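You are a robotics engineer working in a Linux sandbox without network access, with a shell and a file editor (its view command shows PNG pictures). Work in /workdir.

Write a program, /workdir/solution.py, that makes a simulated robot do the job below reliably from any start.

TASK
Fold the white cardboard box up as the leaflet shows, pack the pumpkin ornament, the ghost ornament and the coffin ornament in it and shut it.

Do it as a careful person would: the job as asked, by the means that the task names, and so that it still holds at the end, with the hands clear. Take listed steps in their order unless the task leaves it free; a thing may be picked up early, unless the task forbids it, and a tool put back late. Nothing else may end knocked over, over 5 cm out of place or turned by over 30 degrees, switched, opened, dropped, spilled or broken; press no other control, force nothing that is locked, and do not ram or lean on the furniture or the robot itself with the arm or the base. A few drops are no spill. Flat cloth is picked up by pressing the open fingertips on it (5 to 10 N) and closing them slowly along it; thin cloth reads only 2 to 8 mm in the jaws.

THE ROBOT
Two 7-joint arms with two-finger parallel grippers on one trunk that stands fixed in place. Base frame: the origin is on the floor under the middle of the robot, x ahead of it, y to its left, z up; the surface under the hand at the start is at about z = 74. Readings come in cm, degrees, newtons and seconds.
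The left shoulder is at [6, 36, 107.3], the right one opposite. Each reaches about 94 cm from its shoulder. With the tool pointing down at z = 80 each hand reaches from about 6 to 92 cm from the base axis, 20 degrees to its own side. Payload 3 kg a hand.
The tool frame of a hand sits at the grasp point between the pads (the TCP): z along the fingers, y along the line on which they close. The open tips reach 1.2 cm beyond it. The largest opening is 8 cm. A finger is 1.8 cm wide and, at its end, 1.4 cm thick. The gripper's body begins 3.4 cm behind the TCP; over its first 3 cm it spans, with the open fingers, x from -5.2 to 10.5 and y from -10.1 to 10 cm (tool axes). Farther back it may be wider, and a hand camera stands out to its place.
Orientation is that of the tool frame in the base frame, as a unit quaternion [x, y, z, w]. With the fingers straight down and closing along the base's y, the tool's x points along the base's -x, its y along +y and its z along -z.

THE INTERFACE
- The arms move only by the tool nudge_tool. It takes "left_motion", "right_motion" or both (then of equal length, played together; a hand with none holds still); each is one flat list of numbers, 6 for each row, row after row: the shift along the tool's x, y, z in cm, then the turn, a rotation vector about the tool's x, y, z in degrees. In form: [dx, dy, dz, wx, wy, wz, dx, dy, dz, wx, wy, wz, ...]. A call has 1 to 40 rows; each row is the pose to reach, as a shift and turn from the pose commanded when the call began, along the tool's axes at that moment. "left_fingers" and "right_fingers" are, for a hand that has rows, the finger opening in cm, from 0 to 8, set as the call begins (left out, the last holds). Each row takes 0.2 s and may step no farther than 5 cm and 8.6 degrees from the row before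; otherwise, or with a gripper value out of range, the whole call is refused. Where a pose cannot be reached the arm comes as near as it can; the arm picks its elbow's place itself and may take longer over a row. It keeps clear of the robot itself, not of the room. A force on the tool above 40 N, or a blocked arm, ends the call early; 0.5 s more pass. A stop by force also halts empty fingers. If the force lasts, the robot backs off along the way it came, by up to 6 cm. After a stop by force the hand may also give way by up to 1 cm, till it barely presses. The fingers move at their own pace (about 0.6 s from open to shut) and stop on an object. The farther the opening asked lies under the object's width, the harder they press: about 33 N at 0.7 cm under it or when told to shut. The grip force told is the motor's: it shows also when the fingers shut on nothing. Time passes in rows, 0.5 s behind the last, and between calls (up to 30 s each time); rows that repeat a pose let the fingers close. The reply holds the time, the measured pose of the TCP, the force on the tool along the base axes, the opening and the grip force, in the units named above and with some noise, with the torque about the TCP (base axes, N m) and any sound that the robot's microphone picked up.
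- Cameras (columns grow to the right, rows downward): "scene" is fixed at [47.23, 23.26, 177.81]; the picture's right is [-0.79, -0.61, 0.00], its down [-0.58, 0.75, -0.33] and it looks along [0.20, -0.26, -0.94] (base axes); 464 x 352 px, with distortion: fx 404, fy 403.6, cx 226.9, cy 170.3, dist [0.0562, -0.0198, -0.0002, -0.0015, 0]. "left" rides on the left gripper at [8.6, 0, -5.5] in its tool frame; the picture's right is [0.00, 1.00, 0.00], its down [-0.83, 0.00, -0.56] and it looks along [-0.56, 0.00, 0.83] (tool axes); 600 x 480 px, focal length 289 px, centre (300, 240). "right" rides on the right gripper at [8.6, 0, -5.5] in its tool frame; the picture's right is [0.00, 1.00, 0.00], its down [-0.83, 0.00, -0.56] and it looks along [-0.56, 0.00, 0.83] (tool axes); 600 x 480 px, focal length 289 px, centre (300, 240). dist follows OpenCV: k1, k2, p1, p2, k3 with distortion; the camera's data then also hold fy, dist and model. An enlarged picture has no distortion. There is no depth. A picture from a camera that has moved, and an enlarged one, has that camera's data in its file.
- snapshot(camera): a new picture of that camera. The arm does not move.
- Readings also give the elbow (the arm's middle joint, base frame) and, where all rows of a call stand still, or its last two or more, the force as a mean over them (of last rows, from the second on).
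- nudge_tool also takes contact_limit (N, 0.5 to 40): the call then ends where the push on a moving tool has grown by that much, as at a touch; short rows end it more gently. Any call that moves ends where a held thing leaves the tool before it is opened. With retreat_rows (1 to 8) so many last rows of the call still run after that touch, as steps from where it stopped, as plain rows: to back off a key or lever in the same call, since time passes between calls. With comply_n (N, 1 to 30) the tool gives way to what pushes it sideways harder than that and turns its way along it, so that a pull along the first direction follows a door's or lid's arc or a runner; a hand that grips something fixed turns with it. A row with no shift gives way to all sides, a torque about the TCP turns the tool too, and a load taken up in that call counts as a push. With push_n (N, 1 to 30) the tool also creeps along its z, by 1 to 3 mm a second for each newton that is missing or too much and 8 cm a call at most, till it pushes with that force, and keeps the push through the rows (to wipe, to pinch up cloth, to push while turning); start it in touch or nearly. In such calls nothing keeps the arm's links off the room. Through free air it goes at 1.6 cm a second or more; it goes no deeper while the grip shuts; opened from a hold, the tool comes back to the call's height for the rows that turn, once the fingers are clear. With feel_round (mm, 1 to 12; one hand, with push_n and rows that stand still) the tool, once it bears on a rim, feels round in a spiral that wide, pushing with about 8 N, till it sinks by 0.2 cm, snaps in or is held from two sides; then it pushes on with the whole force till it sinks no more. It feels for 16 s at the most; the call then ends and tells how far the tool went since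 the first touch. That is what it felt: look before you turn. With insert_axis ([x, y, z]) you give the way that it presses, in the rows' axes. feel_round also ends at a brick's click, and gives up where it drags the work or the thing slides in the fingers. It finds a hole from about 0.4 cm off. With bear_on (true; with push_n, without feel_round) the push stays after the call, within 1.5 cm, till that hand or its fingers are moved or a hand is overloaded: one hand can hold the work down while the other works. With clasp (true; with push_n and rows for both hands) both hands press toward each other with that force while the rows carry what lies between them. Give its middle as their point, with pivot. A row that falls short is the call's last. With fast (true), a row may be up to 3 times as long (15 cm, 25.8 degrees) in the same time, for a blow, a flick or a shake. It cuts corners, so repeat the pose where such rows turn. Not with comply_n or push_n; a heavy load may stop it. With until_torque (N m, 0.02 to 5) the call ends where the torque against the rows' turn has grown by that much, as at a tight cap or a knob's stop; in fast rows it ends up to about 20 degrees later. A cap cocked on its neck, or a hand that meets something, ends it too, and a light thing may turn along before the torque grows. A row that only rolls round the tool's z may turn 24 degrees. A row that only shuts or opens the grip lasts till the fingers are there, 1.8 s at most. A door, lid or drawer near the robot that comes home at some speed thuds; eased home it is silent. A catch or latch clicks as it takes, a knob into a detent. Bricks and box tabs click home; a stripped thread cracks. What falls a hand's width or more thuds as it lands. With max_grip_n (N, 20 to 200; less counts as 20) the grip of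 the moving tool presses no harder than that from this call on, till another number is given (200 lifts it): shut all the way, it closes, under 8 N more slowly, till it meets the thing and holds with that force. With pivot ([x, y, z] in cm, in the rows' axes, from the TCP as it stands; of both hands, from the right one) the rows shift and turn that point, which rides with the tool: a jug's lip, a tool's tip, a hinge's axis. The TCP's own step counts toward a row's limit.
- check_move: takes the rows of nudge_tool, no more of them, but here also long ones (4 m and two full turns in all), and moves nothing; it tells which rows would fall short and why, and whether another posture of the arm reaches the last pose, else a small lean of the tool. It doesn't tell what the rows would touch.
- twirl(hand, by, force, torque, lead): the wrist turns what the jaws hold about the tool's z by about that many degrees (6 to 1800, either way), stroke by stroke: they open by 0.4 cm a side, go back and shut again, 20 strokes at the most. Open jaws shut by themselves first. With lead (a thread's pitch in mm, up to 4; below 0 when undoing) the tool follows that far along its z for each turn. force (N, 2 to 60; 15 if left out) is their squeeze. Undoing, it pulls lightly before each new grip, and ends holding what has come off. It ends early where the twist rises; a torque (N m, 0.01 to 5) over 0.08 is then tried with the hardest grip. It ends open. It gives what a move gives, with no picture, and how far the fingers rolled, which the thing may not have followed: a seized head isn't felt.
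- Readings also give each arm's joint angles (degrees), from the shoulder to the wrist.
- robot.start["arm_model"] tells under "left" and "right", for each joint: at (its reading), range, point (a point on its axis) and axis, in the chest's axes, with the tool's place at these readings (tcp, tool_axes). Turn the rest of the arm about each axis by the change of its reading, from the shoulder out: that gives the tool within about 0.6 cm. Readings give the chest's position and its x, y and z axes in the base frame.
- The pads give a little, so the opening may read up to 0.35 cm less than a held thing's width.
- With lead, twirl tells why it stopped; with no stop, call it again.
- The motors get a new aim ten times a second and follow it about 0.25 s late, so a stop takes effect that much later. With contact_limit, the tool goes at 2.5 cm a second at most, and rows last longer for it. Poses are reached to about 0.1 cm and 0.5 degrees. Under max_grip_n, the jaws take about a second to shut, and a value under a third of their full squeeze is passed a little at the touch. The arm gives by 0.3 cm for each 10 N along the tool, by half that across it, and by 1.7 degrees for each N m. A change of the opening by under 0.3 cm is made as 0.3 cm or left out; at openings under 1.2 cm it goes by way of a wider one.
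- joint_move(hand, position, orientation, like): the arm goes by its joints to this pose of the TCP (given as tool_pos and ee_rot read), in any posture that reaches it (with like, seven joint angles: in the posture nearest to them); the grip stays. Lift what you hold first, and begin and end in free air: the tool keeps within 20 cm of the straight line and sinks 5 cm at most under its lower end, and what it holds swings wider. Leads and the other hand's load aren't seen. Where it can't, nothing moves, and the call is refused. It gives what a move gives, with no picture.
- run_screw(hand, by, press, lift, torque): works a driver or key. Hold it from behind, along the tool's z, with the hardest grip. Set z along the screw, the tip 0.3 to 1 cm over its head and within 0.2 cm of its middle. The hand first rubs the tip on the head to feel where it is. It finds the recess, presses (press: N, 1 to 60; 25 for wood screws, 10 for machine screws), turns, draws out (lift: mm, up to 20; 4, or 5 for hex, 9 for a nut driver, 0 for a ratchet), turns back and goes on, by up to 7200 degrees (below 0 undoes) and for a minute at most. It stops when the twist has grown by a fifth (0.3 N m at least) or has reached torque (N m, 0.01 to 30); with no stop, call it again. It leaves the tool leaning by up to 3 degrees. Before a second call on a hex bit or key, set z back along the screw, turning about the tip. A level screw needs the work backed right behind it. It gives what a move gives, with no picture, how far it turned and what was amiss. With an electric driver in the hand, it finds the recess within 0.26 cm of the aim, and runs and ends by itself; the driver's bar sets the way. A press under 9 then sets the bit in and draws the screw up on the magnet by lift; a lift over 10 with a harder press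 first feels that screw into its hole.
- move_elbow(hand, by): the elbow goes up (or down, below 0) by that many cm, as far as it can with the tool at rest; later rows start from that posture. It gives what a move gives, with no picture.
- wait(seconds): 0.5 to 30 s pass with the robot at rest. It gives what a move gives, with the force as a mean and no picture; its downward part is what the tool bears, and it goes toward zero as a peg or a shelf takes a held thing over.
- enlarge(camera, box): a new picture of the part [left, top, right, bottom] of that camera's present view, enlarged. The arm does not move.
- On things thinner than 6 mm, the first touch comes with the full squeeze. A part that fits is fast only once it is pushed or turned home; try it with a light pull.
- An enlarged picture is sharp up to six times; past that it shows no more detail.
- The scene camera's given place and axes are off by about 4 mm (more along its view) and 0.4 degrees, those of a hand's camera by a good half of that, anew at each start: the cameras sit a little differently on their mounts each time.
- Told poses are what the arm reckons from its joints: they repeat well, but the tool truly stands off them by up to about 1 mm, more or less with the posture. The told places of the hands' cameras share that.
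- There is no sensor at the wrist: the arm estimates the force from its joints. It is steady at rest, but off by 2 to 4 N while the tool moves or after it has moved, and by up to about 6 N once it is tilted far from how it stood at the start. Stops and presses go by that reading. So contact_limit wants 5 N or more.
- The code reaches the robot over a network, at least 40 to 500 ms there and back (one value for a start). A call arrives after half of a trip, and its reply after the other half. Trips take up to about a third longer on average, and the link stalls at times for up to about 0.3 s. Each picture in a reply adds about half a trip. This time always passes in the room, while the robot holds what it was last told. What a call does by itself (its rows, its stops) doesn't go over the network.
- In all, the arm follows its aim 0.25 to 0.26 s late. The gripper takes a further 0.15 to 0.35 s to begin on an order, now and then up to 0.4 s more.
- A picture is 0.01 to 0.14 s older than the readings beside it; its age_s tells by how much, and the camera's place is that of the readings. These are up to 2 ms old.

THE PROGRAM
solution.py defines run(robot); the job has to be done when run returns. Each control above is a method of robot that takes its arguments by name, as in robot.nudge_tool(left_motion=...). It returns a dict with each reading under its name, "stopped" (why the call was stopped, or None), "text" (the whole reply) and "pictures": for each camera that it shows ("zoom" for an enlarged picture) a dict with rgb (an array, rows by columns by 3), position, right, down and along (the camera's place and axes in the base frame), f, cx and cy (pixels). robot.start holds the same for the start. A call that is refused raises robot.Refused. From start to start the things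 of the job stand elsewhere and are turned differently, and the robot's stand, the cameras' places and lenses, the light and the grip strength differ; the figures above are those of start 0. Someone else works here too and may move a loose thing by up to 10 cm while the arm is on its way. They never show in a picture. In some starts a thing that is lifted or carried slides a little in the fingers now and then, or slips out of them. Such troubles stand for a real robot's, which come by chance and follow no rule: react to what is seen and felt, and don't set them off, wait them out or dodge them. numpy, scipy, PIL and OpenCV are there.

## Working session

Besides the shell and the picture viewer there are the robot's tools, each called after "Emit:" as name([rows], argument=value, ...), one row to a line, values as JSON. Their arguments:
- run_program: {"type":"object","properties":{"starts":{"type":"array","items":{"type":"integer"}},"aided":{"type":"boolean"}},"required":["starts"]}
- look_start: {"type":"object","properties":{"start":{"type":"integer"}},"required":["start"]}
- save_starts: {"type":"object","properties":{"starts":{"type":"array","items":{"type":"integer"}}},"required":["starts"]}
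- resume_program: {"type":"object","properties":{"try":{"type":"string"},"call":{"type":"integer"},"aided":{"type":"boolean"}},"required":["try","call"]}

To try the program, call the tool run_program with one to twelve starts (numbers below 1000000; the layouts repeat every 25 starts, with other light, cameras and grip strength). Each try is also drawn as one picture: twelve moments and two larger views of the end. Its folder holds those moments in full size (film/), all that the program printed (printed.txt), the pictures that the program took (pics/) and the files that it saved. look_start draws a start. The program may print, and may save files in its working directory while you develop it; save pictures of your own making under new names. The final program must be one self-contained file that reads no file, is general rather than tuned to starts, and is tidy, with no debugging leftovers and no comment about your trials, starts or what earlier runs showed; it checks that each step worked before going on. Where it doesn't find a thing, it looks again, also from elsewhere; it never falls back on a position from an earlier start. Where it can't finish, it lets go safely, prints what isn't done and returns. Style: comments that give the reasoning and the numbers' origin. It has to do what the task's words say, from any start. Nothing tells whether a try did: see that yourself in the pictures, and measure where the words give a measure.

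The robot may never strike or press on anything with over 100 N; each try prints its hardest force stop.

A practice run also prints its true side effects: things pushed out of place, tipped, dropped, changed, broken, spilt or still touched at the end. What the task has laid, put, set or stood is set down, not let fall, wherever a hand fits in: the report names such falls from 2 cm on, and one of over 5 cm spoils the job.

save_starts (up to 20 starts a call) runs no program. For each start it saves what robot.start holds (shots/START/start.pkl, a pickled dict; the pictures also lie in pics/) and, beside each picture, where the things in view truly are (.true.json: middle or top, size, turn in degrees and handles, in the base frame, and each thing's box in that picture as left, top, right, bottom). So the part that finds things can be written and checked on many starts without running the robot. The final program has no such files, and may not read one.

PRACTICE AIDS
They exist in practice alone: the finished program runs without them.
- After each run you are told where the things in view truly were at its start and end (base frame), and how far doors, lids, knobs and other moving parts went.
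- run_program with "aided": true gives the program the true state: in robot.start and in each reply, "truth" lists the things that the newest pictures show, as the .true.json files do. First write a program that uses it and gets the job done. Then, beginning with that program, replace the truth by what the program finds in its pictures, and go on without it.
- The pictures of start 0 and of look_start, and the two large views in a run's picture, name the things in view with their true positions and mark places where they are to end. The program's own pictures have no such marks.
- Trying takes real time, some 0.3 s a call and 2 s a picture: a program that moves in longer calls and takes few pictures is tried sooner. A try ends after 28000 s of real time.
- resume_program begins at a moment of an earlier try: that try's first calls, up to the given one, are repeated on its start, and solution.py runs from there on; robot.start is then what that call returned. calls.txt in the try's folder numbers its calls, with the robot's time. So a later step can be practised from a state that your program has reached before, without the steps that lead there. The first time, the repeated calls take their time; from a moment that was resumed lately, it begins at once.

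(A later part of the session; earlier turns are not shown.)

```bash
cd /workdir && sed -n 860,1270p solution.py
```

```text
        self.strip = self.tint = None

    def angle(self, crease):
        return self.box.angles.get(crease, 0)

    def picture(self, camera):
        self.wait(0.5)  # a picture is a little older than its readings, so the hand must be at rest
        data = self.robot.snapshot(camera=camera)["pictures"][camera]
        blockers = []
        for hand in set(HANDS) - {camera}:
            place, axes = self.pose(hand)
            blockers += [(place + axes @ centre, radius) for centre, radius in HAND_BALLS]
            blockers += [(centre, 9) for centre in np.linspace(place + axes @ WRIST, self.reading[f"{hand}_elbow"], 6)]
        return Picture(camera, data, self.mounts[camera], blockers)

    def measure(self, pictures, creases=()):
        """Bring the box up to date. The creases named may stand at any angle, the others as before."""
        box, share = refit(self.box, pictures, creases)
        for shape in (*FRONT_SHAPES.values(), *BACK_SHAPES.values()):
            if share < CLEAR_FIT and set(shape) <= set(creases):  # a whole end may have sprung to another shape
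                other = refit(self.box.folded(shape), pictures, creases)
                if other[1] > share + 0.1:
                    box, share = other
        if share < GOOD_FIT:
            raise Trouble("the box is not where it should be")
        self.box = box

    def survey(self):
        """Each hand's half of the mat from high up; the scene camera may stand behind an arm."""
        for hand in HANDS:
            self.park(hand)
        spin, pictures = next(self.spins), []
        for hand in HANDS:
            self.fly(hand, Pose(SHOULDER[hand] * [0, 0.55, 0] + [56, 0, TABLE + 33], upright(spin)))
            pictures.append(self.picture(hand))
            self.park(hand)
        return pictures

    def find_box(self, creases=()):
        """From high up roughly, then from close by exactly."""
        first, last, sure = self.strip is None, self.box, apart_from(creases)
        overview = self.survey()
        self.box = rough = search_box(overview, None if first else last, creases)
        # The first time, the flat blank also serves to find how each camera sits on its mount,
        # which takes views from several heights and sides.
        pictures = []
        for hand in HANDS:
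            target = self.box.at(0, 17 if hand == self.box.back else -4, 0)
            for height, spin in ((27, 0), (17, 65), (21, -65)) if first else ((24, 0),):
                self.fly(hand, overhead(hand, target, height, spin))
                pictures.append(self.picture(hand))
            self.park(hand)
        if first:
            pictures += overview
            for reach in (1.5, 0.9):
                self.box = fit_box(self.box, pictures, calibrate=True, reach=reach)[0]
        else:  # from afar a flat panel can pass for the end of the box, so more starts are tried
            starts = [last] + [rough.moved(*rough.at(0, v, 0)[:2], rough.yaw) for v in (0, -3, 3)]
            self.box = best_fit(locate(start, pictures, sure) for start in starts)
        self.measure(pictures, creases)
        if first:
            self.mounts = {picture.camera: picture.mount for picture in pictures}
            self.tint = card_tint(self.box, [picture for picture in pictures if picture.camera == "right"])
            self.strip = free_strip(overview, self.box)

    def outward(self, hand):
        return self.box.v if hand == self.box.back else -self.box.v

    def station(self, hand, axes=None, fingers=None, out=17):
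        """To the hand's own end of the box. Only there is it far enough from the other to turn."""
        place = self.box.origin + self.outward(hand) * out + UP * 20.5
        self.move(hand, self.aim[hand].at_least(TABLE + 9), Pose(place, self.aim[hand].axes))
        if axes is not None:
            self.fly(hand, Pose(place, axes), fingers)

    def view(self, hand, out=17):
        """Leaning like this, the camera sees the table from 3 cm behind the hand to 28 cm ahead."""
        self.station(hand, leaning(33, self.outward(hand)), out=out)
        return [self.picture(hand)]

    def look(self, hand, *creases, out=17):
        self.measure(self.view(hand, out), creases)

    def look_down(self, hand, *creases, u=0):
        """A look that is in reach however the box lies."""
        self.fly(hand, overhead(hand, self.box.at(u, 0, 0) + self.outward(hand) * 7, 22))
        self.measure([self.picture(hand)], creases)

    def plan_round(self, place, span, scale):
        ranges = [(middle - span, middle + span) for middle in place[:2]]
        return Plan(self.picture("right"), *ranges, ORNAMENT_TOP, scale, self.tint)

    def wide_view(self, place):
        self.fly("right", overhead("right", place - [6, 0, 0], 27))  # the camera sees most ahead of the hand
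        return self.plan_round(place, 22, 6)

    def close_view(self, place, line):
        """Nearly straight down, so that no wall hides what lies there."""
        pose = part_at(toward_shoulder("right", place, line), CAMERA + SIGHT * 18, place)
        out = (pose.place - SHOULDER["right"]) * [1, 1, 0]
        self.fly("right", pose.shifted(-unit(out) * max(0, np.linalg.norm(out) - 79)))
        return self.plan_round(place, 8, 10)

    def inspect(self, name, place, line):
        """The ornament's middle and the way its head points; None unless it lies there face up."""
        score, middle, head = match_ornament(name, self.close_view(place, line))
        return (middle, head) if score > 0.55 else None

    def find_ornament(self, name):
        """Like inspect, but wherever it lies; the right hand is then just above it."""
        beside = np.array([68, self.strip[0] - 7, TABLE])  # what bounds the free strip there is the board
        for place in (beside, beside + [10, 0, 0], self.box.at(0, 0, 0), self.box.at(0, -20 * self.box.lid_side, 0),
                      beside - [0, 14, 0], beside - [12, 0, 0]):
            score, middle, head = match_ornament(name, self.wide_view(place))
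            found = score > 0.45 and self.inspect(name, middle, head)
            if found:
                return found
        return None

    def find_fallen(self, name, near):
        """The patch of an ornament that has tumbled away from that place, and the close view that shows it."""
        for shift in ([0, 0, 0], [10, 0, 0], [-10, 0, 0]):
            patch = find_patch(name, self.wide_view(near + shift), self.box, near)
            if patch and np.linalg.norm(patch.middle - near) < 20:  # further off lie other things of its colour
                plan = self.close_view(patch.middle, np.cross(patch.across, UP))
                patch = find_patch(name, plan, self.box, patch.middle)
                if patch:
                    return patch, plan
        raise Trouble(f"the {name} fell and is nowhere to be seen")


# -------------------------------------------------------------------- the job

# A crease keeps about 0.62 of a bend that is held for some seconds, so a panel that is to stay
# upright has to be bent to 150 degrees or more. It then springs back to rest; under least it is redone.
Bend = namedtuple("Bend", "angle seconds rest least")
SIDE_BEND = Bend(151, 7, 83, 72)  # the ears' roots meet the floor, so a side goes no further
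EAR_BEND = Bend(160, 3, 90, 80)
WING_BEND = Bend(168, 5, 94, 85)
# The lid has no catch. Bent no further than this, the flap springs against the inner wall
# hard enough to hold the lid shut.
FLAP_BEND = Bend(112, 3, 62, 48)

WALL_X = 61      # of the base's middle: here the left arm reaches the far side's edge,
WING_X = 63.5    # and here the near wing's edge is still over the table
FRONT_ROOM = 22.5  # mat needed from the base's middle: to get under the inner wall,
FLAP_ROOM = 37     # to get under the flap,
LID_STATION = 33   # and how far out a hand must be to rise while the other holds the lid
# In the task's order: (u, v) of each ornament in the box and whether the fingers close along v there.
# The fingers are 2.5 cm thick at the walls' top, so the last one goes in crosswise.
SLOTS = {"pumpkin": (3.2, 1.8, True), "ghost": (-3.2, 2.3, True), "coffin": (-1.8, -3.1, False)}
GRIP_HEIGHT = 0.75  # fingertips above an ornament's underside, so that in the box the palm clears the walls


class Job(Lookout):
    def __init__(self, robot):
        super().__init__(robot)
        self.fallen = {}  # where an ornament has slipped from the fingers

    # ---- holding and moving the box

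    def hold_down(self, hand, v, lean):
        """Pin the card to the table; 28 N holds it against the 10 N it takes to lift an edge."""
        pose = resting(leaning(lean, self.outward(hand)), self.box.at(0, v, CARD))
        self.fly(hand, pose.up(1.2), fingers=0)
        self.press(hand, pose, 28)

    def palm_over(self, hand, distance, lean):
        """Hover with the palm across both side walls. Gives the pose in which it lies on them."""
        axes = leaning(lean, self.outward(hand), camera_on_top=False)
        pose = part_at(axes, [2, 0, PALM], self.box.origin + self.outward(hand) * distance + UP * HEIGHT)
        self.station(hand, axes, fingers=0)
        self.fly(hand, pose.up(1.5))
        return pose

    def pinch(self, hand, grip):
        self.fly(hand, grip.up(3.5), fingers=4)
        self.move(hand, grip, step=1)
        self.work(hand, fingers=0, hold=4)

    def pinch_front_wall(self):
        """Take the locked tray by its double wall. Gives the front hand's pose."""
        grip = Pose(self.box.at(0, -7.83, 3.9), tool_axes(-UP, -self.box.u))
        self.station(self.box.front, grip.axes)
        self.pinch(self.box.front, grip)
        return grip

    def unpinch(self, hand):
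        self.work(hand, fingers=3.5, hold=3)
        self.move(hand, self.aim[hand].up(5))

    def tilt_box(self, grip, angle, hold=2):
        """Stand the pinched box on its front edge, its back that many degrees up."""
        box = self.box
        self.work(box.front, grip.turned(box.at(0, -END - CARD / 2, 0), np.cross(box.v, UP), angle), swing=2, hold=hold)

    def shift_box(self, x, y):
        """Take the box by a wall and set it down at (x, y), with the lid straight to one side."""
        box = self.box
        swing = wrapped(90 - 90 * box.lid_side - box.yaw)
        if np.hypot(x - box.x, y - box.y) < 1.2 and abs(swing) < 3:
            return
        if box.locked:
            hand, grip = box.front, self.pinch_front_wall()
        else:  # by a side wall, abreast of the blank's middle
            place = box.at(-SIDE if self.angle(side_name(-1)) > SIDE_BEND.least else SIDE, 5, 3.7)
            hand, grip = "left", Pose(place, toward_shoulder("left", place, box.v))
            self.pinch(hand, grip)

        # While the box turns, its ends are kept inside the free strip.
        stages = [box.moved(box.x + (x - box.x) * share, box.y + (y - box.y) * share, box.yaw + swing * share)
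                  for share in np.linspace(0, 1, 9)]
        spans = [np.concatenate(list(stage.corners().values()))[:, 1] for stage in stages]
        bounds = np.r_[self.strip, spans[0], spans[-1]]
        way = []
        for stage, span in zip(stages, spans):
            aside = max(0, bounds.min() - span.min()) - max(0, span.max() - bounds.max())
            way.append(grip.turned(box.origin, UP, stage.yaw - box.yaw)
                       .shifted(stage.origin - box.origin + [0, aside, 0.25]))
        self.move(hand, *way, way[-1].up(-0.25), step=1.2, swing=4, hold=1)
        self.unpinch(hand)
        self.box = stages[-1]
        self.look(hand, out=9)

    def make_room(self, x, y, front_room, lid_room):
        """Shift the box as near to (x, y) as leaves that much of the free strip on each side of its middle."""
        right, left = (front_room, lid_room)[::self.box.lid_side]
        # Where the strip is too narrow, the left is the side to give: the mat ends before the shirts begin.
        y = max(min(y, self.strip[1] - left), self.strip[0] + right)
        for _ in range(2):  # a second time only if the wall slid in the fingers
            self.shift_box(x, y)

    # ---- bending a panel

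    def lift_edge(self, hand, axes, crease, flat, length, lag=0.33, height=CLEAR):
        """Lift a flat panel, which no finger gets under, by the friction on its cut edge.

        crease is a point on the table under the crease and flat the way the panel lies from it.
        The backs of the shut fingers push on the edge with about 10 N and rise along its arc.
        Gives how much further in than expected the edge was felt.
        """
        lead = (tip_corners(axes) @ -flat).max() - resting(axes, np.zeros(3)).place @ flat

        def at(out, up):  # the leading finger's back that far out, the tips that far up
            return resting(axes, crease + flat * (out + lead) + UP * up)

        # The edge is under 3 mm high, so the tips slide in on the table, which is found by touch.
        beside, on_top = at(length + 0.7, 0), at(length - 1.5 - lead, CARD)
        self.fly(hand, beside.up(1.2), fingers=0, height=height)
        try:
            level = self.feel(hand, beside.up(0.35), 0.9) - beside.place[2] - 0.08
        except Trouble:
            level = -np.inf
        if level < -0.3:  # more than the arm's error: they are beyond the table's rim and have to pass just over it
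            self.move(hand, beside.up(1.2), on_top.up(1), step=1)
            level = self.feel(hand, on_top.up(0.35), 0.9) - on_top.place[2] + 0.05
            self.move(hand, on_top.up(0.6), beside.up(1), step=1)
        self.move(hand, beside.up(level), step=0.2, hold=1)
        bite = 0.45
        for _ in range(4):
            self.move(hand, at(length - bite, level), step=0.22, hold=1)
            missing = lag - self.lag(hand) @ flat
            if missing < 0.05:
                break
            bite += min(0.45, 1.6 * missing)
        further = np.clip(bite - self.lag(hand) @ flat - 0.1, 0, 0.6)  # the box gives by 0.1 cm
        # Past 45 degrees the edge slides off the finger; the panel then stays at about 15.
        self.move(hand, *(at((length - bite - min(0.15, angle / 100)) * cosd(angle),
                             level + (length - 0.3) * sind(angle)) for angle in steps(0, 45, 14 / length)), hold=1)
        self.move(hand, at(length + 2, length * sind(45)), step=0.6)
        return further

    def bend_inward(self, hand, name, axes, crease, flat, length, bend, height=CLEAR):
        """Lift a side or a wing, then get under it and bend it far past upright."""
        if self.angle(name) < 10:
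            tilted = turn(np.cross(flat, UP), 3) @ axes  # so that the trailing finger can't catch on the table's rim
            crease = crease - flat * self.lift_edge(hand, tilted, crease, flat, length, height=height)
        radius = length - 1.1

        def at(out, up):  # the shut fingers' leading back that far out from the crease
            return resting(axes, crease + flat * (out + THICK) + UP * up)

        def pushing(angle):  # up to upright the panel's edge slides on the finger, then the tip on the panel
            if angle <= 90:
                return at(length * cosd(angle) + CARD / 2 * sind(angle), max(0.3, length * sind(angle) - 1.15))
            return at(radius * cosd(angle) + CARD / 2 * sind(angle),
                      radius * sind(angle) + CARD / 2 * (1 - cosd(angle)))

        if self.angle(name) >= 10:
            self.fly(hand, at(length + 2, 3), fingers=0, height=height)
        self.move(hand, at(length + 1, 0.3), pushing(10), step=1)
        self.move(hand, *map(pushing, steps(10, bend.angle, 5)), hold=2)
        self.wait(bend.seconds)
        self.move(hand, *map(pushing, steps(bend.angle, 70, 9)), at(length * cosd(70) + 0.5, length + 1), hold=1)
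        self.box = self.box.folded({name: bend.rest})

    def expect(self, creases, least):
        low = [name for name in creases if self.angle(name) < least]
        if low:
            raise Trouble(f"the {' and the '.join(low)} did not stay bent")

    # ---- leaflet step 2: the sides

    def side_plan(self):
        """Which side to raise next, and which hand holds: the first way that both arms reach."""
        for su in (-1, 1):
            if self.angle(side_name(su)) >= SIDE_BEND.least:
                continue
            for holder, lifter in (HANDS[::-1], HANDS):
                toward = self.outward(holder)
                # Both poses are taken 2 cm too far out, to have some reach to spare.
                hold = resting(leaning(45, toward), self.box.origin + toward * 11.8 + [2, 0, 0])
                lift = resting(leaning(30, -toward), self.box.at(su * 16, 0, 0) + toward * 6.5 + [2, 0, 0])
                if all(self.reaches(hand, [pose.at_least(CLEAR), pose])
                       for hand, pose in ((holder, hold), (lifter, lift))):
                    return su, holder, lifter
        raise Trouble("no side is in reach")

    def raise_side(self):
        su, holder, lifter = self.side_plan()
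        end = 1 if holder == self.box.back else -1
        self.hold_down(holder, 11.8 * end, 45)
        self.look_down(lifter)
        # The push comes as near to the holding hand as the side's length allows, or the blank would turn.
        self.bend_inward(lifter, side_name(su), leaning(30, self.outward(lifter)),
                         self.box.at(su * SIDE, 6.5 * end, 0), self.box.u * su, WALL, SIDE_BEND)
        self.release(holder)
        self.look_down(lifter, side_name(su), u=7 * su - 7)  # so that the wall is not seen edge-on
        self.park(holder)
        self.park(lifter)
        self.expect([side_name(su)], SIDE_BEND.least)

    def raise_sides(self):
        """The first where the blank lies; it then serves as a handle to bring the other in reach."""
        def standing():
            return sum(self.angle(side_name(su)) >= SIDE_BEND.least for su in (1, -1))

        if not standing():
            self.raise_side()
        self.make_room(WALL_X, max(self.box.y, 10), FRONT_ROOM, FLAP_END + 1)  # y for the left arm's sake
        if standing() < 2:
            self.park("left")
            self.raise_side()

    # ---- leaflet step 3: the ears

    def fold_ear(self, hand, su, sv):
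        box = self.box
        axes = leaning(30, box.v * sv)
        corners = tip_corners(axes)
        middle = corners.mean(0) * [1, 1, 0] + UP * corners[:, 2].min()

        def pushing(angle, up=2.6):  # 4.2 cm out on the ear, at half its height
            along = box.v * sv * cosd(angle) - box.u * su * sind(angle)
            outside = box.u * su * cosd(angle) + box.v * sv * sind(angle)
            gap = CARD / 2 + ((corners - middle) @ -outside).max()
            return Pose(box.at(su * 7.95, sv * EAR, up) + along * 4.2 + outside * gap - middle, axes)

        self.fly(hand, pushing(-15, 7), fingers=0, height=TABLE + 10)
        self.move(hand, pushing(-15), step=1.5)
        self.move(hand, *map(pushing, steps(-15, EAR_BEND.angle, 8)), hold=1)
        self.wait(EAR_BEND.seconds)
        self.move(hand, *map(pushing, steps(EAR_BEND.angle, 70, 14)), pushing(70, 7), hold=1)
        self.box = box.folded({ear_name(su, sv): EAR_BEND.rest})

    def fold_ears(self, sv):
        """Both ears at one end, while the other hand's palm keeps the sides from tipping."""
        worker, holder = (self.box.back, self.box.front)[::sv]
        ears = [ear_name(su, sv) for su in (1, -1)]
        self.press(holder, self.palm_over(holder, 5.5, 25), 20)
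        self.look(worker)
        for su in (1, -1):
            if self.angle(ear_name(su, sv)) < EAR_BEND.least:
                self.fold_ear(worker, su, sv)
        self.release(holder)
        self.station(holder)
        self.look(worker, *ears, out=23)  # so that they are not seen edge-on
        self.expect(ears, EAR_BEND.least)

    # ---- leaflet steps 4 to 6: the front wall

    def jaws(self, inward, up, tilt, opening):
        """Fingers that close along v and point tilt degrees into the box.

        The inner finger's tip is inward from the front wall's crease and up from the table.
        """
        box = self.box
        axes = tool_axes(box.v * sind(tilt) - UP * cosd(tilt), -box.u)
        closing = box.v * cosd(tilt) + UP * sind(tilt)
        return Pose(box.at(0, inward - END, up) - closing * opening / 2 - axes[:, 2] * TIP, axes)

    def square_sides(self):
        """Draw the sides upright by the front ears and hold them so, or the front wall would wedge."""
        box = self.box
        palm = self.palm_over(box.back, 6.5, 30)
        if self.angle("inner wall") > 30:  # bent over once already, it covers the ears
            return self.press(box.back, palm, 24)
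        on_ears = Pose(box.at(0, -EAR, 4.45 + TIP), leaning(0, -box.v, camera_on_top=False))
        self.station(box.front, on_ears.axes, fingers=8)
        self.fly(box.front, on_ears.up(1.1))
        self.move(box.front, on_ears.up(0.2), step=0.2, hold=1)
        self.work(box.front, on_ears, fingers=6.2, hold=5)
        self.press(box.back, palm, 24)
        self.move(box.front, on_ears.up(3), step=1)
        self.box = box.folded({side_name(1): 90, side_name(-1): 90})

    def raise_front_wall(self):
        """Stand the wall up and start the bend at its top; it falls back to about 50 degrees."""
        box, hand, further = self.box, self.box.front, 0
        if box.corners()["inner wall"][:, 2].max() < TABLE + 0.9:
            axes = self.jaws(0, 0, -6, 0).axes
```

```bash
cd /workdir && sed -n 1270,1680p solution.py
```

```text
            axes = self.jaws(0, 0, -6, 0).axes
            self.station(hand, axes)
            further = self.lift_edge(hand, axes, box.at(0, -END - WALL, 0), -box.v, INNER_END - END - WALL, lag=0.3)

        def tip(inward, up, lean=25):
            return part_at(leaning(lean, -box.v), [HALF_WIDE, 0, TIP], box.at(0, inward + further - END, up))

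        self.move(hand, tip(-12, 7, 0).shifted(-box.v * 2), fingers=0)
        self.move(hand, tip(-11.3, 4, 0), tip(-11.3, 1, 0), step=1.5)
        self.move(hand, tip(-11.2, 0.25, 0), step=0.3)
        # Under the free edge, then on an arc of 6.4 cm round the wall's crease, just above its top.
        self.move(hand, tip(-10.05, 0.3, 3), tip(-9.75, 1.1, 12), tip(-9.15, 2.3, 22), tip(-8, 3.4), tip(-6.3, 4.3),
                  tip(-4.6, 4.8), tip(-3.2, 5.7), tip(-1.6, 6.35), tip(0, 6.5), tip(0.7, 6.5),
                  step=0.5, swing=4, hold=1)
        self.wait(3)
        self.move(hand, tip(1.2, 7.6), tip(2.6, 7.3), tip(3.6, 6.2), step=0.5, hold=6)
        self.move(hand, tip(1, 8), tip(-3, 9), tip(-7, 10), step=1.2, hold=1)
        self.box = box.folded(FRONT_SHAPES["raised"])
        # The other palm pins the box and hides most of it, so only the angle is taken from this picture.
        if scan_crease(self.box, self.view(hand), "front wall").angles["front wall"] < 35:
            raise Trouble("the front wall did not stay up")

    def roll_front_wall(self):
        """The outer finger stands the wall up while the inner one folds the inner wall down over the ears."""
        box, hand = self.box, self.box.front

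        def at(*place):  # 5 cm off the middle, so the fingers take in an ear and one of the tabs
            return self.jaws(*place).shifted(box.u * -5)

        self.move(hand, at(-7.5, 9, 5, 4.6), at(-6.5, 7.4, 5, 4.6), fingers=4.6)
        self.move(hand, at(-2.3, 7.4, 15, 4.6), at(-0.2, 6.9, 30, 4.6), at(1.6, 6.6, 36, 4.6), at(3.6, 6.4, 36, 4.6),
                  step=0.5, swing=3, hold=1)
        self.move(hand, at(3.1, 6.2, 36, 4.6), at(3.3, 5.52, 32, 4.6), step=0.5, swing=3, hold=1)
        for place in ((3.26, 4.4, 26, 4.2), (3, 3.6, 20, 3.6), (2.63, 3, 15, 3), (2.8, 1.3, 3, 3), (1.9, 1.25, 0, 2.1)):
            self.work(hand, at(*place), fingers=place[3], step=0.35, swing=3, hold=2)
        self.release(box.back)  # the sides must be free to give for the last of the fold

    def seat_tabs(self):
        """With the fingers astride the double wall: squeeze its tabs over their slots and press them in."""
        box, hand = self.box, self.box.front

        def astride(up):
            return self.jaws(1.7, up, 0, 2.1).shifted(box.u * -5)

        self.work(hand, astride(1.25), step=0.4)
        for _ in range(3):
            # The tabs scrape over the floor. Told to shut, the fingers stop at that drag with little
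            # force, so they are asked in step by step till the wall has its finished 0.9 cm.
            for _ in range(5):
                width = self.opening(hand)
                self.work(hand, fingers=width - 0.7 if width > 1.9 else 0, hold=4)
                if self.opening(hand) < 1.15:
                    break
            # Eased just enough to slide, they keep the tabs there while the palm comes down on the top.
            self.work(hand, fingers=0.97, hold=3)
            self.press(hand, astride(0.8), 28, touching=True)
            self.work(hand, astride(1.25), step=0.3)
            if self.clicks >= 2:
                break
        self.work(hand, fingers=8, hold=4)  # a wall that is not locked would cling to narrower fingers
        self.move(box.back, self.aim[box.back].shifted(self.aim[box.back].axes[:, 2] * -8))
        self.move(hand, astride(7), step=1.2)
        self.station(box.back, out=LID_STATION)
        self.box = box.folded(TRAY if self.clicks else FRONT_SHAPES["rolled"])
        self.look(hand, "front wall", out=11)
        if not self.box.locked:
            raise Trouble("the front wall sprang open")
        self.level_top()  # the flat palm leaves it 10 degrees short

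    def level_top(self):
        """A fingertip over each tab presses the double wall's top level."""
        box, hand = self.box, self.box.front
        top = resting(leaning(0, -box.v), box.at(0, -7.7, HEIGHT + 0.25), 7)
        self.fly(hand, top.up(1.2), fingers=7)
        self.press(hand, top, 30)
        self.release(hand)

    def lock_front_wall(self):
        """Each of the two tabs clicks as it goes home."""
        box = self.box
        if box.locked:
            above = self.jaws(2.1, 7, 0, 3).shifted(box.u * -5)
            self.station(box.front, above.axes, fingers=3)
            self.fly(box.front, above)
        else:
            self.square_sides()
            self.look(box.front)
            if self.angle("front wall") < 30:
                self.raise_front_wall()
        try:
            if not box.locked:
                self.roll_front_wall()
            self.seat_tabs()
        except Trouble:
            self.work(box.front, fingers=8, hold=4)
            raise
        if self.clicks < 2:
            raise Trouble("the inner wall's tabs did not click home")

    # ---- leaflet step 7: the back wall

    def make_room_for_lid(self):
        """The arms have most room with the lid before the robot's middle."""
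        self.make_room(WING_X, -20 * self.box.lid_side, END + 5, FLAP_ROOM)
        self.station(self.box.back, out=LID_STATION)

    def behind_lid(self, axes, wall, lid, radius):
        """Shut fingers against the lid's outer face, radius from its crease, with wall and lid at these angles."""
        crease = self.box.at(0, END + WALL * cosd(wall), CARD / 2 + WALL * sind(wall))
        return against(axes, crease, self.box.v, wall + lid, radius)

    def measure_back_wall(self):
        """One hand sees the tray and the other the lid."""
        self.measure(self.view(self.box.front, out=9) + self.view(self.box.back, out=LID_STATION), ["back wall"])

    def slip_under_lid(self, pose, tilt):
        """A push on the edge of so long a panel would buckle it, so the box is tilted till a finger fits under."""
        hand, outside = self.box.back, pose.shifted(self.box.v * 4.5)
        self.station(hand, pose.axes, fingers=0, out=LID_STATION)
        grip = self.pinch_front_wall()
        self.tilt_box(grip, tilt)
        self.move(hand, outside.up(7))
        self.move(hand, outside, pose, step=1.2, hold=1)
        self.tilt_box(grip, 0)

    def raise_back_wall(self):
        """Push the wall upright against the ears. Nothing holds it there yet, so it springs back half way."""
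        self.make_room_for_lid()
        box, hand = self.box, self.box.back

        def pushing(wall):  # 2 cm inside the flap's edge; under this push the lid's own crease gives by 13 degrees
            return self.behind_lid(leaning(45, box.v), wall, 13, LID + 2)

        self.slip_under_lid(pushing(5), 15)
        self.move(hand, *map(pushing, steps(5, 90, 4)), hold=10)
        self.move(hand, *map(pushing, steps(90, 12, 6)), pushing(12).shifted(box.v * 4), hold=1)
        self.unpinch(box.front)
        self.box = box.folded({"back wall": 39, "lid": 3})
        self.measure_back_wall()
        self.expect(["back wall"], 28)

    # ---- leaflet step 8: the flap and the wings

    def lay_lid_back(self):
        """Their creases are stiffer than the wall's, so to be bent they need the table under the lid."""
        self.make_room_for_lid()
        box, hand = self.box, self.box.back

        def on_lid(angle):  # by the flap's crease, so that the hand's body stays beyond the flap's edge
            return resting(leaning(0, box.v), box.at(0, END + 19 * cosd(angle), CARD + 19 * sind(angle)))

        grip = self.pinch_front_wall()
        self.fly(hand, on_lid(52), fingers=0, height=TABLE + 23)
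        self.move(hand, *map(on_lid, steps(52, 3, 5)), hold=1)
        # Pressed only flat, the wall keeps enough spring to tip the tray; this takes it 13 degrees further.
        self.tilt_box(grip, 8, hold=10)
        self.tilt_box(grip, 0)
        self.unpinch(box.front)
        self.box = box.folded({"back wall": 0})
        self.measure_back_wall()
        if self.angle("back wall") > 8:
            raise Trouble("the lid does not lie on the table")

    def fold_flap(self):
        box, hand = self.box, self.box.back
        crease = box.at(-4.2, END + WALL + LID, 0)  # off the middle, to pass the other hand's camera
        length = FLAP_END - END - WALL - LID

        def tip(out, up, lean):
            return part_at(leaning(lean, box.v), [HALF_WIDE, 0, TIP], crease + box.v * out + UP * up)

        def pushing(angle):
            return against(leaning(42, box.v), crease + UP * CARD / 2, box.v, angle, 3.1)

        if self.angle("flap") < 10:
            axes = tool_axes(box.v * sind(6) - UP * cosd(6), -box.u)
            self.station(hand, axes, out=LID_STATION)
            crease -= box.v * self.lift_edge(hand, axes, crease, box.v, length)
            self.move(hand, self.aim[hand].up(2).shifted(box.v * 2), step=1.5)
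        self.move(hand, tip(7, 4, 0), tip(5, 1, 0), fingers=0, step=1.5)
        self.move(hand, tip(4.8, 0.25, 0), step=0.3)
        self.move(hand, tip(3.9, 0.35, 3), tip(3.4, 1.3, 15), tip(2.3, 2.3, 30), step=0.4, swing=4)
        self.move(hand, *map(pushing, steps(50, FLAP_BEND.angle, 5)), swing=4, hold=2)
        self.wait(FLAP_BEND.seconds)
        self.move(hand, *map(pushing, steps(FLAP_BEND.angle, 50, 9)), pushing(50).up(4).shifted(box.v), hold=1)
        self.box = box.folded({"flap": FLAP_BEND.rest})

    def fold_wing(self, su):
        # The hands are too close here for this one to rise, so it comes and goes low, by the flap.
        box, hand = self.box, self.box.back
        axes = leaning(32, box.v)  # which also keeps the two wrists apart
        gate = Pose(box.at(su * 11, 31, 6.5), axes)
        self.move(hand, gate)
        self.raise_elbow(hand)
        self.move(hand, Pose(box.at(su * 12, 23, 6.5), axes))
        self.bend_inward(hand, wing_name(su), axes, box.at(su * WING, 23, 0), box.u * su, WING_WIDTH, WING_BEND,
                         height=gate.place[2])
        self.move(hand, self.aim[hand].at_least(gate.place[2]), gate)

    def fold_lid_panels(self):
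        self.make_room_for_lid()
        back, front = self.box.back, self.box.front
        self.station(front, leaning(38, -self.box.v))
        self.hold_down(front, 17.5, 38)
        self.look(back, out=LID_STATION)
        wings = [wing_name(su) for su in (1, -1)]
        for su in (1, -1):
            if self.angle(wing_name(su)) < WING_BEND.least:
                self.fold_wing(su)
        self.look(back, *wings, out=LID_STATION)
        self.expect(wings, WING_BEND.least)  # now, since a bent flap would be in the leaning hand's way
        if self.angle("flap") < FLAP_BEND.least:
            self.fold_flap()
        self.look(back, "flap", out=LID_STATION)
        self.release(front)
        self.station(front)
        self.expect(["flap"], FLAP_BEND.least)

    # ---- packing

    def bring_in_reach(self):
        """Upright, the right hand reaches 80 cm from its shoulder, and the slots lie up to 3.5 cm off the middle."""
        shoulder = SHOULDER["right"]
        if np.linalg.norm((self.box.origin - shoulder)[:2]) > 76.5:
            # The bent flap ends at v = 30.2, and a finger beside an ornament stands 2 cm over the board's edge.
            y = self.strip[0] + (33 if self.box.lid_side < 0 else FRONT_ROOM)
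            x = shoulder[0] + np.sqrt(75.5 ** 2 - (y - shoulder[1]) ** 2)
            self.shift_box(np.clip(x, WALL_X - 2, WING_X), y)
        self.station("left", leaning(33, self.outward("left")), out=LID_STATION)

    def take(self, name, middle, head):
        """Grip the ornament across its width. Gives the pose at which it rests on what it lay on."""
        ornament = ORNAMENTS[name]
        axes = toward_shoulder("right", middle, head)
        low = part_at(axes, [0, 0, TIP], (middle + head * ornament.grip) * [1, 1, 0] + UP * TABLE)
        self.move("right", low.up(5), fingers=ornament.width + 1.4)
        self.move("right", low.up(2.4), step=1)
        grip = low.up(self.feel("right", low.up(1.25), 1.7) - low.place[2] + GRIP_HEIGHT)
        self.move("right", grip, step=0.5)
        self.work("right", fingers=0, hold=6, max_grip_n=25)
        if abs(self.opening("right") - ornament.width) > 0.8:
            raise Trouble(f"the fingers did not get the {name}")
        return grip

    def set_down(self, name, pose):
        """By touch, since it may have slid in the fingers and a fallen one may lie underneath."""
        self.move("right", pose.up(2.6), step=1)
        self.feel("right", pose.up(2.3 if self.fallen else 0.6), 2.9 if self.fallen else 1.2)
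        self.move("right", Pose(self.pose("right").place, pose.axes), step=0.3)
        self.move("right", fingers=ORNAMENTS[name].width + 0.7, hold=4, max_grip_n=200)
        self.move("right", pose.up(6), step=1.2)

    def lay_flat(self, name):
        """Gives middle and head of an ornament that has fallen on its face or, till tipped over, on its edge."""
        near = self.fallen[name]
        for _ in range(3):
            patch, plan = self.find_fallen(name, near)
            if patch.width > 2.8 or self.box.holds(patch.middle):  # flat they are 3.8 wide or more, on edge 1.8
                return match_ornament(name, plan, patch)[1:]
            # The fingertips pass just over anything that lies flat, and push it back the way it came.
            way = patch.across * np.sign(patch.across @ (near - patch.middle))
            start = part_at(toward_shoulder("right", patch.middle, np.cross(way, UP)), [0, 0, TIP],
                            (patch.middle - way * 4) * [1, 1, 0] + UP * (TABLE + 2.9))
            self.fly("right", start.up(3), fingers=0)
            self.move("right", start, start.shifted(way * 4.5), step=0.5, hold=3)
        raise Trouble(f"the {name} will not lie flat")

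    def carry(self, name, middle, head):
        """From where it lies to its slot. Gives the place and the line along which it was laid."""
        grip = self.take(name, middle, head)
        u, v, along_v = SLOTS[name]
        top = max(corners[:, 2].max() for corners in self.box.corners().values())
        height = top + 0.8 + GRIP_HEIGHT + TIP  # no higher than the walls and the wings need
        try:
            self.look("left", out=14)
            self.station("left", out=LID_STATION)
            slot = self.box.at(u, v, CARD + GRIP_HEIGHT)
            axes = toward_shoulder("right", slot, self.box.u if along_v else self.box.v)
            end = part_at(axes, [(middle - grip.place) @ grip.axes[:, 0], 0, TIP], slot)
            self.move("right", grip.at_least(height), step=1.2)
            self.move("right", end.at_least(height), step=2.5, swing=6)
        except Dropped:
            raise
        except Trouble:  # it is put back, not dropped, before the next attempt
            self.move("right", grip.at_least(height), step=2.5)
            self.set_down(name, grip)
            raise
        self.set_down(name, end)
        return slot + UP, axes[:, 0]

    def pack(self, name):
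        self.bring_in_reach()
        face_up = self.find_ornament(name)
        if not face_up and name not in self.fallen:
            raise Trouble(f"the {name} is nowhere to be seen")
        middle, head = face_up or self.lay_flat(name)
        if self.box.holds(middle):
            return
        try:
            place, line = self.carry(name, middle, head)
        except Dropped:
            self.fallen[name] = self.pose("right").place * [1, 1, 0] + UP * ORNAMENT_TOP
            raise
        # One that is face down can't be told from the card so well; it was felt down to the floor, though.
        found = self.inspect(name, place, line) if face_up else (place,)
        if not found or not self.box.holds(found[0]):
            raise Trouble(f"the {name} does not lie in the box")

    # ---- leaflet step 9: the lid

    def swing_lid_over(self):
        """Push the back wall upright and the lid past it, ending with a press on the crease between them."""
        box, hand = self.box, self.box.back

        def pushing(wall, lid, radius, lean):
            return self.behind_lid(leaning(lean, box.v, camera_on_top=False), wall, lid, radius)

        def follow(keys):
            for a, b in zip(keys, keys[1:]):
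                size = max(abs((b - a)[:2].sum()) / 4, abs(b[2] - a[2]) / 0.8)
                self.move(hand, *(pushing(*a + (b - a) * share) for share in steps(0, 1, 1 / size)))

        # Angles of the back wall and the lid, the finger's place on the lid and its lean. The wall's
        # crease is the weaker, so it is upright before the wings come down between the sides.
        keys = np.array([(18, 0, 14.3, 42), (45, 3, 13.6, 42), (79, 9, 13, 42), (90, 20, 12, 40),
                         (90, 40, 6, 35), (90, 50, 3, 30), (90, 58, 1.5, 28)])
        if self.angle("lid") > 30:  # once bent, it would give first and bring the wings down on the back ears
            keys = np.array([(self.angle("back wall") - 8, self.angle("lid"), 1.5, 45), (90, 50, 1.5, 35), keys[-1]])
        start = pushing(*keys[0])
        if self.angle("back wall") < 22:  # the height at which the finger passes under the lid
            self.slip_under_lid(start, 13 * (1 - self.angle("back wall") / 22))  # ornaments stay put on this slope
            follow(keys[[0, 1, 2, 1, 0]])  # so that it stands by itself and can't push the box once that is let go
            self.unpinch(box.front)
        else:
            self.station(hand, start.axes, fingers=0, out=LID_STATION)
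            self.move(hand, start.shifted(box.v * 5), start, step=1.5)
        # Leaning this far, the front hand holds the box and stays out of the lid's way.
        on_wall = resting(leaning(55, -box.v), box.at(0, -EAR, HEIGHT + 0.05), 5)
        self.station(box.front, on_wall.axes, fingers=5)
        self.fly(box.front, on_wall.up(1.2))
        self.press(box.front, on_wall, 16)
        follow(keys)
        # The fingers' flat ends lie on the lid from its crease on, and so set its slope.
        self.press(hand, part_at(self.aim[hand].axes, [0.55, 0, TIP], box.at(0, 7.93, 5.33)), 20, touching=True)
        self.release(box.front)
        self.box = box.folded(BACK_SHAPES["swung"])

    def tuck_flap(self):
        """One finger brings the lid down while the other bends the flap in to pass the wall's top."""
        box, hand = self.box, self.box.front

        def ray(angle):
            return np.array([cosd(angle), sind(angle)])

        def cupping(lid):  # the upper finger 2 cm before the flap's crease, the lower 2 cm down the flap
            hinge, flap = np.array([2 * END + 0.2, HEIGHT]), lid + 106
            upper = hinge + (LID - 2) * ray(lid) + CARD / 2 * ray(lid - 90)
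            span = upper - (hinge + LID * ray(lid) + 2 * ray(flap) + CARD / 2 * ray(flap - 90))
            return *upper, np.degrees(np.arctan2(span[1], span[0])), np.linalg.norm(span)

        start = self.jaws(*cupping(153))
        away = start.up(4).shifted(box.v * -9)
        self.move(hand, self.aim[hand].up(1).shifted(box.v * -6), Pose(away.place, self.aim[hand].axes))
        self.move(hand, away, start.shifted(start.axes[:, 2] * -3), fingers=cupping(153)[3])
        self.move(hand, start, step=0.4, hold=1)
        for first in (153, 160, 160, 160):
            self.move(hand, *(self.jaws(*cupping(lid)) for lid in range(first, 168)), hold=1)
            if self.lag(hand)[2] < 0.3:
                break
            # The flap has landed on the wall's top, so the box stands a little further off.
            self.move(hand, self.jaws(*cupping(160)), step=0.4)
            self.box = box.moved(*self.box.at(0, 0.3, 0)[:2], box.yaw)
        else:
            raise Trouble("the flap does not pass the front wall")
        # The lid may bob up by 0.6 cm while the fingers open, so the flap first goes in by that much more.
        inward, up, _, opening = cupping(167)
        self.work(hand, self.jaws(inward, up - 0.6, 25, opening), step=0.3, swing=3, hold=1)
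        self.work(hand, self.jaws(inward, up - 0.6, 25, 5.5), fingers=5.5, step=0.5, hold=2)

    def press_lid_home(self):
        hand = self.box.front
        self.move(hand, self.jaws(3.3, 5.6, 15, 5.5), step=0.3, swing=2, hold=1)
        self.move(hand, self.jaws(3.3, HEIGHT - 0.2, 15, 5.5), step=0.2, hold=10)

    def lid_angle(self):
        """180 when the lid lies level on the box."""
        return self.angle("back wall") + self.angle("lid")

    def check_shut(self):
        """From behind, a raised lid stands out against the mat or, seen edge-on, lets the coffin show."""
        box = self.box = self.box.folded(BACK_SHAPES["shut"])
        pictures = self.view(box.back, out=12)
        self.measure(pictures, BACK_SHAPES["shut"])
        inside = Plan(pictures[0], (box.x - 7, box.x + 7), (box.y - 7, box.y + 7), ORNAMENT_TOP, 4, self.tint)
        if self.lid_angle() < 175 or likeness("coffin", inside).mean() > 0.01:  # it takes up 0.07 of the floor
            raise Trouble("the lid did not stay shut")

    def shut(self):
        back, front = self.box.back, self.box.front
        self.station(back, out=LID_STATION)
        if self.lid_angle() < 150:
            self.look(front, out=9)
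            self.swing_lid_over()
            self.tuck_flap()
        else:  # the flap is in already and only the last push is lacking
            above = self.jaws(3.3, 10, 15, 5.5)
            self.station(front, above.axes, fingers=5.5)
            self.fly(front, above)
        self.press_lid_home()
        for hand in (back, front):
            self.release(hand)
```

Emit:
run_program(starts=[283,285,286,287,289,290,291,292,294,295,297,313], aided=false)

```text
start 283: the program ran to its end; ended at 1461 s after 688 calls; force stops 0; side effects: none; picture: runs/082_start283/film.png
truly, at the start (base frame, cm): white cardboard box middle [66.5, 21.2, 74.1], turned 166.0 degrees; pumpkin ornament middle [57.8, -22.3, 75.8], turned -79.0 degrees; white cardboard box inside top [66.5, 21.1, 74.3], turned 166.0 degrees; ghost ornament middle [66.2, -20.7, 75.8], turned -79.0 degrees; coffin ornament middle [74.9, -19.1, 75.8], turned -79.0 degrees; white cardboard box right side middle [56.7, 23.6, 74.1], turned to -0.0 degrees (shut 90.0, open 0.0); white cardboard box back wall middle [64.0, 10.9, 74.1], turned to -0.0 degrees (shut 90.0, open 0.0); white cardboard box front wall middle [69.0, 31.6, 74.1], turned to -0.0 degrees (shut 90.0, open 0.0); white cardboard box right back ear middle [54.2, 13.3, 74.1], turned to 0.0 degrees (shut 90.0, open 0.0); ornament board middle [66.2, -20.7, 74.4], turned -79.0 degrees; white cardboard box right front ear middle [59.2, 34.0, 74.1], turned to -0.0 degrees (shut 90.0, open 0.0); white cardboard box lid flap middle [59.4, -8.3, 74.1], turned to 0.0 degrees (shut 90.0, open 0.0); white cardboard box left side middle [76.3, 18.9, 74.1], turned to -0.0 degrees (shut 90.0, open 0.0); white cardboard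 box wall top middle [69.6, 34.3, 74.1], turned to -0.0 degrees (shut 90.0, open 0.0); white cardboard box inner wall middle [70.3, 36.9, 74.1], turned to 0.0 degrees (shut 90.0, open 0.0); white cardboard box left back ear middle [73.8, 8.6, 74.1], turned to 0.0 degrees (shut 90.0, open 0.0)
truly, at the end (base frame, cm): white cardboard box middle [58.9, 18.2, 74.1], turned -179.0 degrees; pumpkin ornament middle [62.0, 16.5, 75.2], turned -86.0 degrees; white cardboard box inside top [58.9, 18.0, 74.3], turned -179.0 degrees; ghost ornament middle [55.5, 15.9, 75.2], turned -91.0 degrees; coffin ornament middle [57.1, 21.2, 75.2], turned -1.0 degrees; white cardboard box wall top middle [58.8, 26.0, 79.0], turned to 91.5 degrees (shut 90.0, open 0.0); white cardboard box front wall middle [58.8, 26.4, 76.6], turned to 89.5 degrees (shut 90.0, open 0.0); white cardboard box inner wall middle [58.8, 25.7, 76.6], turned to 89.0 degrees (shut 90.0, open 0.0); white cardboard box right side middle [51.2, 18.1, 76.6], turned to 89.5 degrees (shut 90.0, open 0.0); white cardboard box right lid wing middle [51.9, 17.7, 77.0], turned to 96.9 degrees (shut 90.0, open 0.0); white cardboard box lid middle [58.9, 17.5, 78.9], turned to 93.9 degrees (shut 90.0, open 0.0); folded orange t-shirt middle [70.6, 54.6, 77.1], turned -89.0 degrees; white cardboard box right back ear middle [54.1, 10.3, 76.6], turned to 89.4 degrees (shut 90.0, open 0.0); white cardboard box left lid wing middle [65.9, 17.8, 77.0], turned to 95.6 degrees (shut 90.0, open 0.0); ornament board middle [66.2, -20.7, 74.4], turned -79.0 degrees; white cardboard box left side middle [66.6, 18.3, 76.6], turned to 89.5 degrees (shut 90.0, open 0.0)
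truly, parts that move: white cardboard box right side turns from 90 (shut) to 0 (open) degrees: -0 at the start, -0 to 143.2 on the way, 89.5 at the end; white cardboard box back wall turns from 90 (shut) to 0 (open) degrees: -0 at the start, -0.2 to 90.5 on the way, 87.5 at the end; white cardboard box front wall turns from 90 (shut) to 0 (open) degrees: -0 at the start, -0 to 90.6 on the way, 89.5 at the end; white cardboard box right back ear turns from 90 (shut) to 0 (open) degrees: 0 at the start, -14.8 to 155.7 on the way, 89.4 at the end; white cardboard box right front ear turns from 90 (shut) to 0 (open) degrees: -0 at the start, -14.6 to 158.6 on the way, 89.6 at the end; white cardboard box lid flap turns from 90 (shut) to 0 (open) degrees: 0 at the start, 0 to 112.9 on the way, 84.4 at the end; white cardboard box left side turns from 90 (shut) to 0 (open) degrees: -0 at the start, -0 to 140.7 on the way, 89.5 at the end; white cardboard box wall top turns from 90 (shut) to 0 (open) degrees: -0 at the start, -0 to 91.5 on the way, 91.5 at the end
Trying to lock the front wall: stopped in row 4 (left hand): the arm was blocked (forearm on the other arm); the commanded pose is now the measured one
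The box is folded, packed and shut.

start 285: the program ran to its end; ended at 1184 s after 627 calls; force stops 0; side effects: none; picture: runs/082_start285/film.png
truly, at the start (base frame, cm): white cardboard box middle [74.2, 13.9, 74.1], turned 156.0 degrees; pumpkin ornament middle [64.1, -22.3, 75.8], turned -95.0 degrees; white cardboard box inside top [74.1, 13.7, 74.3], turned 156.0 degrees; ghost ornament middle [72.7, -23.1, 75.8], turned -95.0 degrees; coffin ornament middle [81.4, -23.8, 75.8], turned -95.0 degrees; white cardboard box right side middle [65.0, 18.1, 74.1], turned to -0.0 degrees (shut 90.0, open 0.0); white cardboard box right front ear middle [69.4, 27.8, 74.1], turned to -0.0 degrees (shut 90.0, open 0.0); pumpkin lid middle [78.6, -36.5, 77.7], turned -90.0 degrees; white cardboard box right back ear middle [60.6, 8.4, 74.1], turned to 0.0 degrees (shut 90.0, open 0.0); white cardboard box front wall middle [78.6, 23.6, 74.1], turned to -0.0 degrees (shut 90.0, open 0.0); white cardboard box wall top middle [79.7, 26.1, 74.1], turned to -0.0 degrees (shut 90.0, open 0.0); ornament board middle [72.7, -23.1, 74.4], turned -95.0 degrees; white cardboard box back wall middle [69.8, 4.2, 74.1], turned to -0.0 degrees (shut 90.0, open 0.0); white cardboard box inner wall middle [80.8, 28.6, 74.1], turned to 0.0 degrees (shut 90.0, open 0.0); white cardboard box lid flap middle [61.6, -13.8, 74.1], turned to 0.0 degrees (shut 90.0, open 0.0); white cardboard box left side middle [83.4, 9.7, 74.1], turned to -0.0 degrees (shut 90.0, open 0.0)
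truly, at the end (base frame, cm): white cardboard box middle [61.7, 14.9, 74.1], turned -180.0 degrees; pumpkin ornament middle [64.9, 13.0, 75.2], turned -87.0 degrees; white cardboard box inside top [61.7, 14.8, 74.3], turned -180.0 degrees; ghost ornament middle [58.4, 12.5, 75.2], turned -91.0 degrees; coffin ornament middle [60.1, 17.8, 75.2], turned 2.0 degrees; white cardboard box wall top middle [61.7, 22.8, 79.0], turned to 91.6 degrees (shut 90.0, open 0.0); white cardboard box front wall middle [61.7, 23.1, 76.6], turned to 89.5 degrees (shut 90.0, open 0.0); white cardboard box inner wall middle [61.7, 22.5, 76.6], turned to 88.9 degrees (shut 90.0, open 0.0); white cardboard box right side middle [54.0, 14.9, 76.6], turned to 89.4 degrees (shut 90.0, open 0.0); white cardboard box right lid wing middle [54.7, 14.5, 77.0], turned to 95.1 degrees (shut 90.0, open 0.0); white cardboard box lid middle [61.7, 14.2, 78.8], turned to 93.9 degrees (shut 90.0, open 0.0); folded orange t-shirt middle [70.6, 54.6, 77.1], turned -89.0 degrees; folded orange t-shirt middle [71.6, 55.0, 75.0], turned -91.0 degrees
truly, parts that move: white cardboard box right side turns from 90 (shut) to 0 (open) degrees: -0 at the start, -0 to 142.6 on the way, 89.4 at the end; white cardboard box right front ear turns from 90 (shut) to 0 (open) degrees: -0 at the start, -13.3 to 158.5 on the way, 89.6 at the end; white cardboard box right back ear turns from 90 (shut) to 0 (open) degrees: 0 at the start, -13.5 to 157.8 on the way, 89.4 at the end; white cardboard box front wall turns from 90 (shut) to 0 (open) degrees: -0 at the start, -0 to 90.6 on the way, 89.5 at the end; white cardboard box wall top turns from 90 (shut) to 0 (open) degrees: -0 at the start, -0 to 97.3 on the way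, 91.6 at the end; white cardboard box back wall turns from 90 (shut) to 0 (open) degrees: -0 at the start, -0.1 to 90.5 on the way, 87.5 at the end; white cardboard box inner wall turns from 90 (shut) to 0 (open) degrees: 0 at the start, 0 to 106.5 on the way, 88.9 at the end; white cardboard box lid flap turns from 90 (shut) to 0 (open) degrees: 0 at the start, 0 to 108.5 on the way, 84.3 at the end
The box is folded, packed and shut.

start 286: the program ran to its end; ended at 1222 s after 635 calls; force stops 0; side effects: none; picture: runs/082_start286/film.png
truly, at the start (base frame, cm): white cardboard box middle [67.1, 22.7, 74.1], turned 174.0 degrees; pumpkin ornament middle [58.1, -20.1, 75.8], turned -88.0 degrees; white cardboard box inside top [67.0, 22.5, 74.3], turned 174.0 degrees; ghost ornament middle [66.7, -19.8, 75.8], turned -88.0 degrees; coffin ornament middle [75.5, -19.5, 75.8], turned -88.0 degrees; white cardboard box right front ear middle [58.1, 34.4, 74.1], turned to -0.0 degrees (shut 90.0, open 0.0); white cardboard box front wall middle [68.2, 33.3, 74.1], turned to -0.0 degrees (shut 90.0, open 0.0); white cardboard box wall top middle [68.4, 36.1, 74.1], turned to -0.0 degrees (shut 90.0, open 0.0); white cardboard box right side middle [57.0, 23.8, 74.1], turned to -0.0 degrees (shut 90.0, open 0.0); white cardboard box inner wall middle [68.7, 38.8, 74.1], turned to 0.0 degrees (shut 90.0, open 0.0); ornament board middle [66.7, -19.8, 74.4], turned -88.0 degrees; white cardboard box lid flap middle [63.9, -7.5, 74.1], turned to 0.0 degrees (shut 90.0, open 0.0); white cardboard box left front ear middle [78.2, 32.4, 74.1], turned to -0.0 degrees (shut 90.0, open 0.0); white cardboard box right back ear middle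 [55.9, 13.2, 74.1], turned to 0.0 degrees (shut 90.0, open 0.0); white cardboard box left side middle [77.1, 21.7, 74.1], turned to -0.0 degrees (shut 90.0, open 0.0); folded orange t-shirt middle [70.6, 54.6, 77.1], turned -89.0 degrees
truly, at the end (base frame, cm): white cardboard box middle [58.9, 17.8, 74.1], turned 180.0 degrees; pumpkin ornament middle [62.1, 15.8, 75.2], turned -96.0 degrees; white cardboard box inside top [58.9, 17.6, 74.3], turned 180.0 degrees; ghost ornament middle [55.6, 15.3, 75.2], turned -92.0 degrees; coffin ornament middle [57.4, 20.7, 75.2], turned 2.0 degrees; white cardboard box wall top middle [59.0, 25.6, 79.1], turned to 89.2 degrees (shut 90.0, open 0.0); white cardboard box front wall middle [59.0, 25.9, 76.6], turned to 89.5 degrees (shut 90.0, open 0.0); white cardboard box inner wall middle [59.0, 25.3, 76.6], turned to 91.3 degrees (shut 90.0, open 0.0); white cardboard box lid flap middle [59.0, 24.8, 76.6], turned to 83.9 degrees (shut 90.0, open 0.0); white cardboard box right side middle [51.3, 17.8, 76.6], turned to 89.5 degrees (shut 90.0, open 0.0); white cardboard box right lid wing middle [51.8, 17.3, 76.9], turned to 93.9 degrees (shut 90.0, open 0.0); white cardboard box lid middle [58.9, 17.0, 78.8], turned to 94.3 degrees (shut 90.0, open 0.0); folded orange t-shirt middle [70.6, 54.6, 77.1], turned -89.0 degrees; white cardboard box right back ear middle [54.0, 9.9, 76.6], turned to 89.4 degrees (shut 90.0, open 0.0); white cardboard box left lid wing middle [66.0, 17.3, 76.9], turned to 94.6 degrees (shut 90.0, open 0.0); folded orange t-shirt middle [71.6, 55.0, 75.0], turned -91.0 degrees
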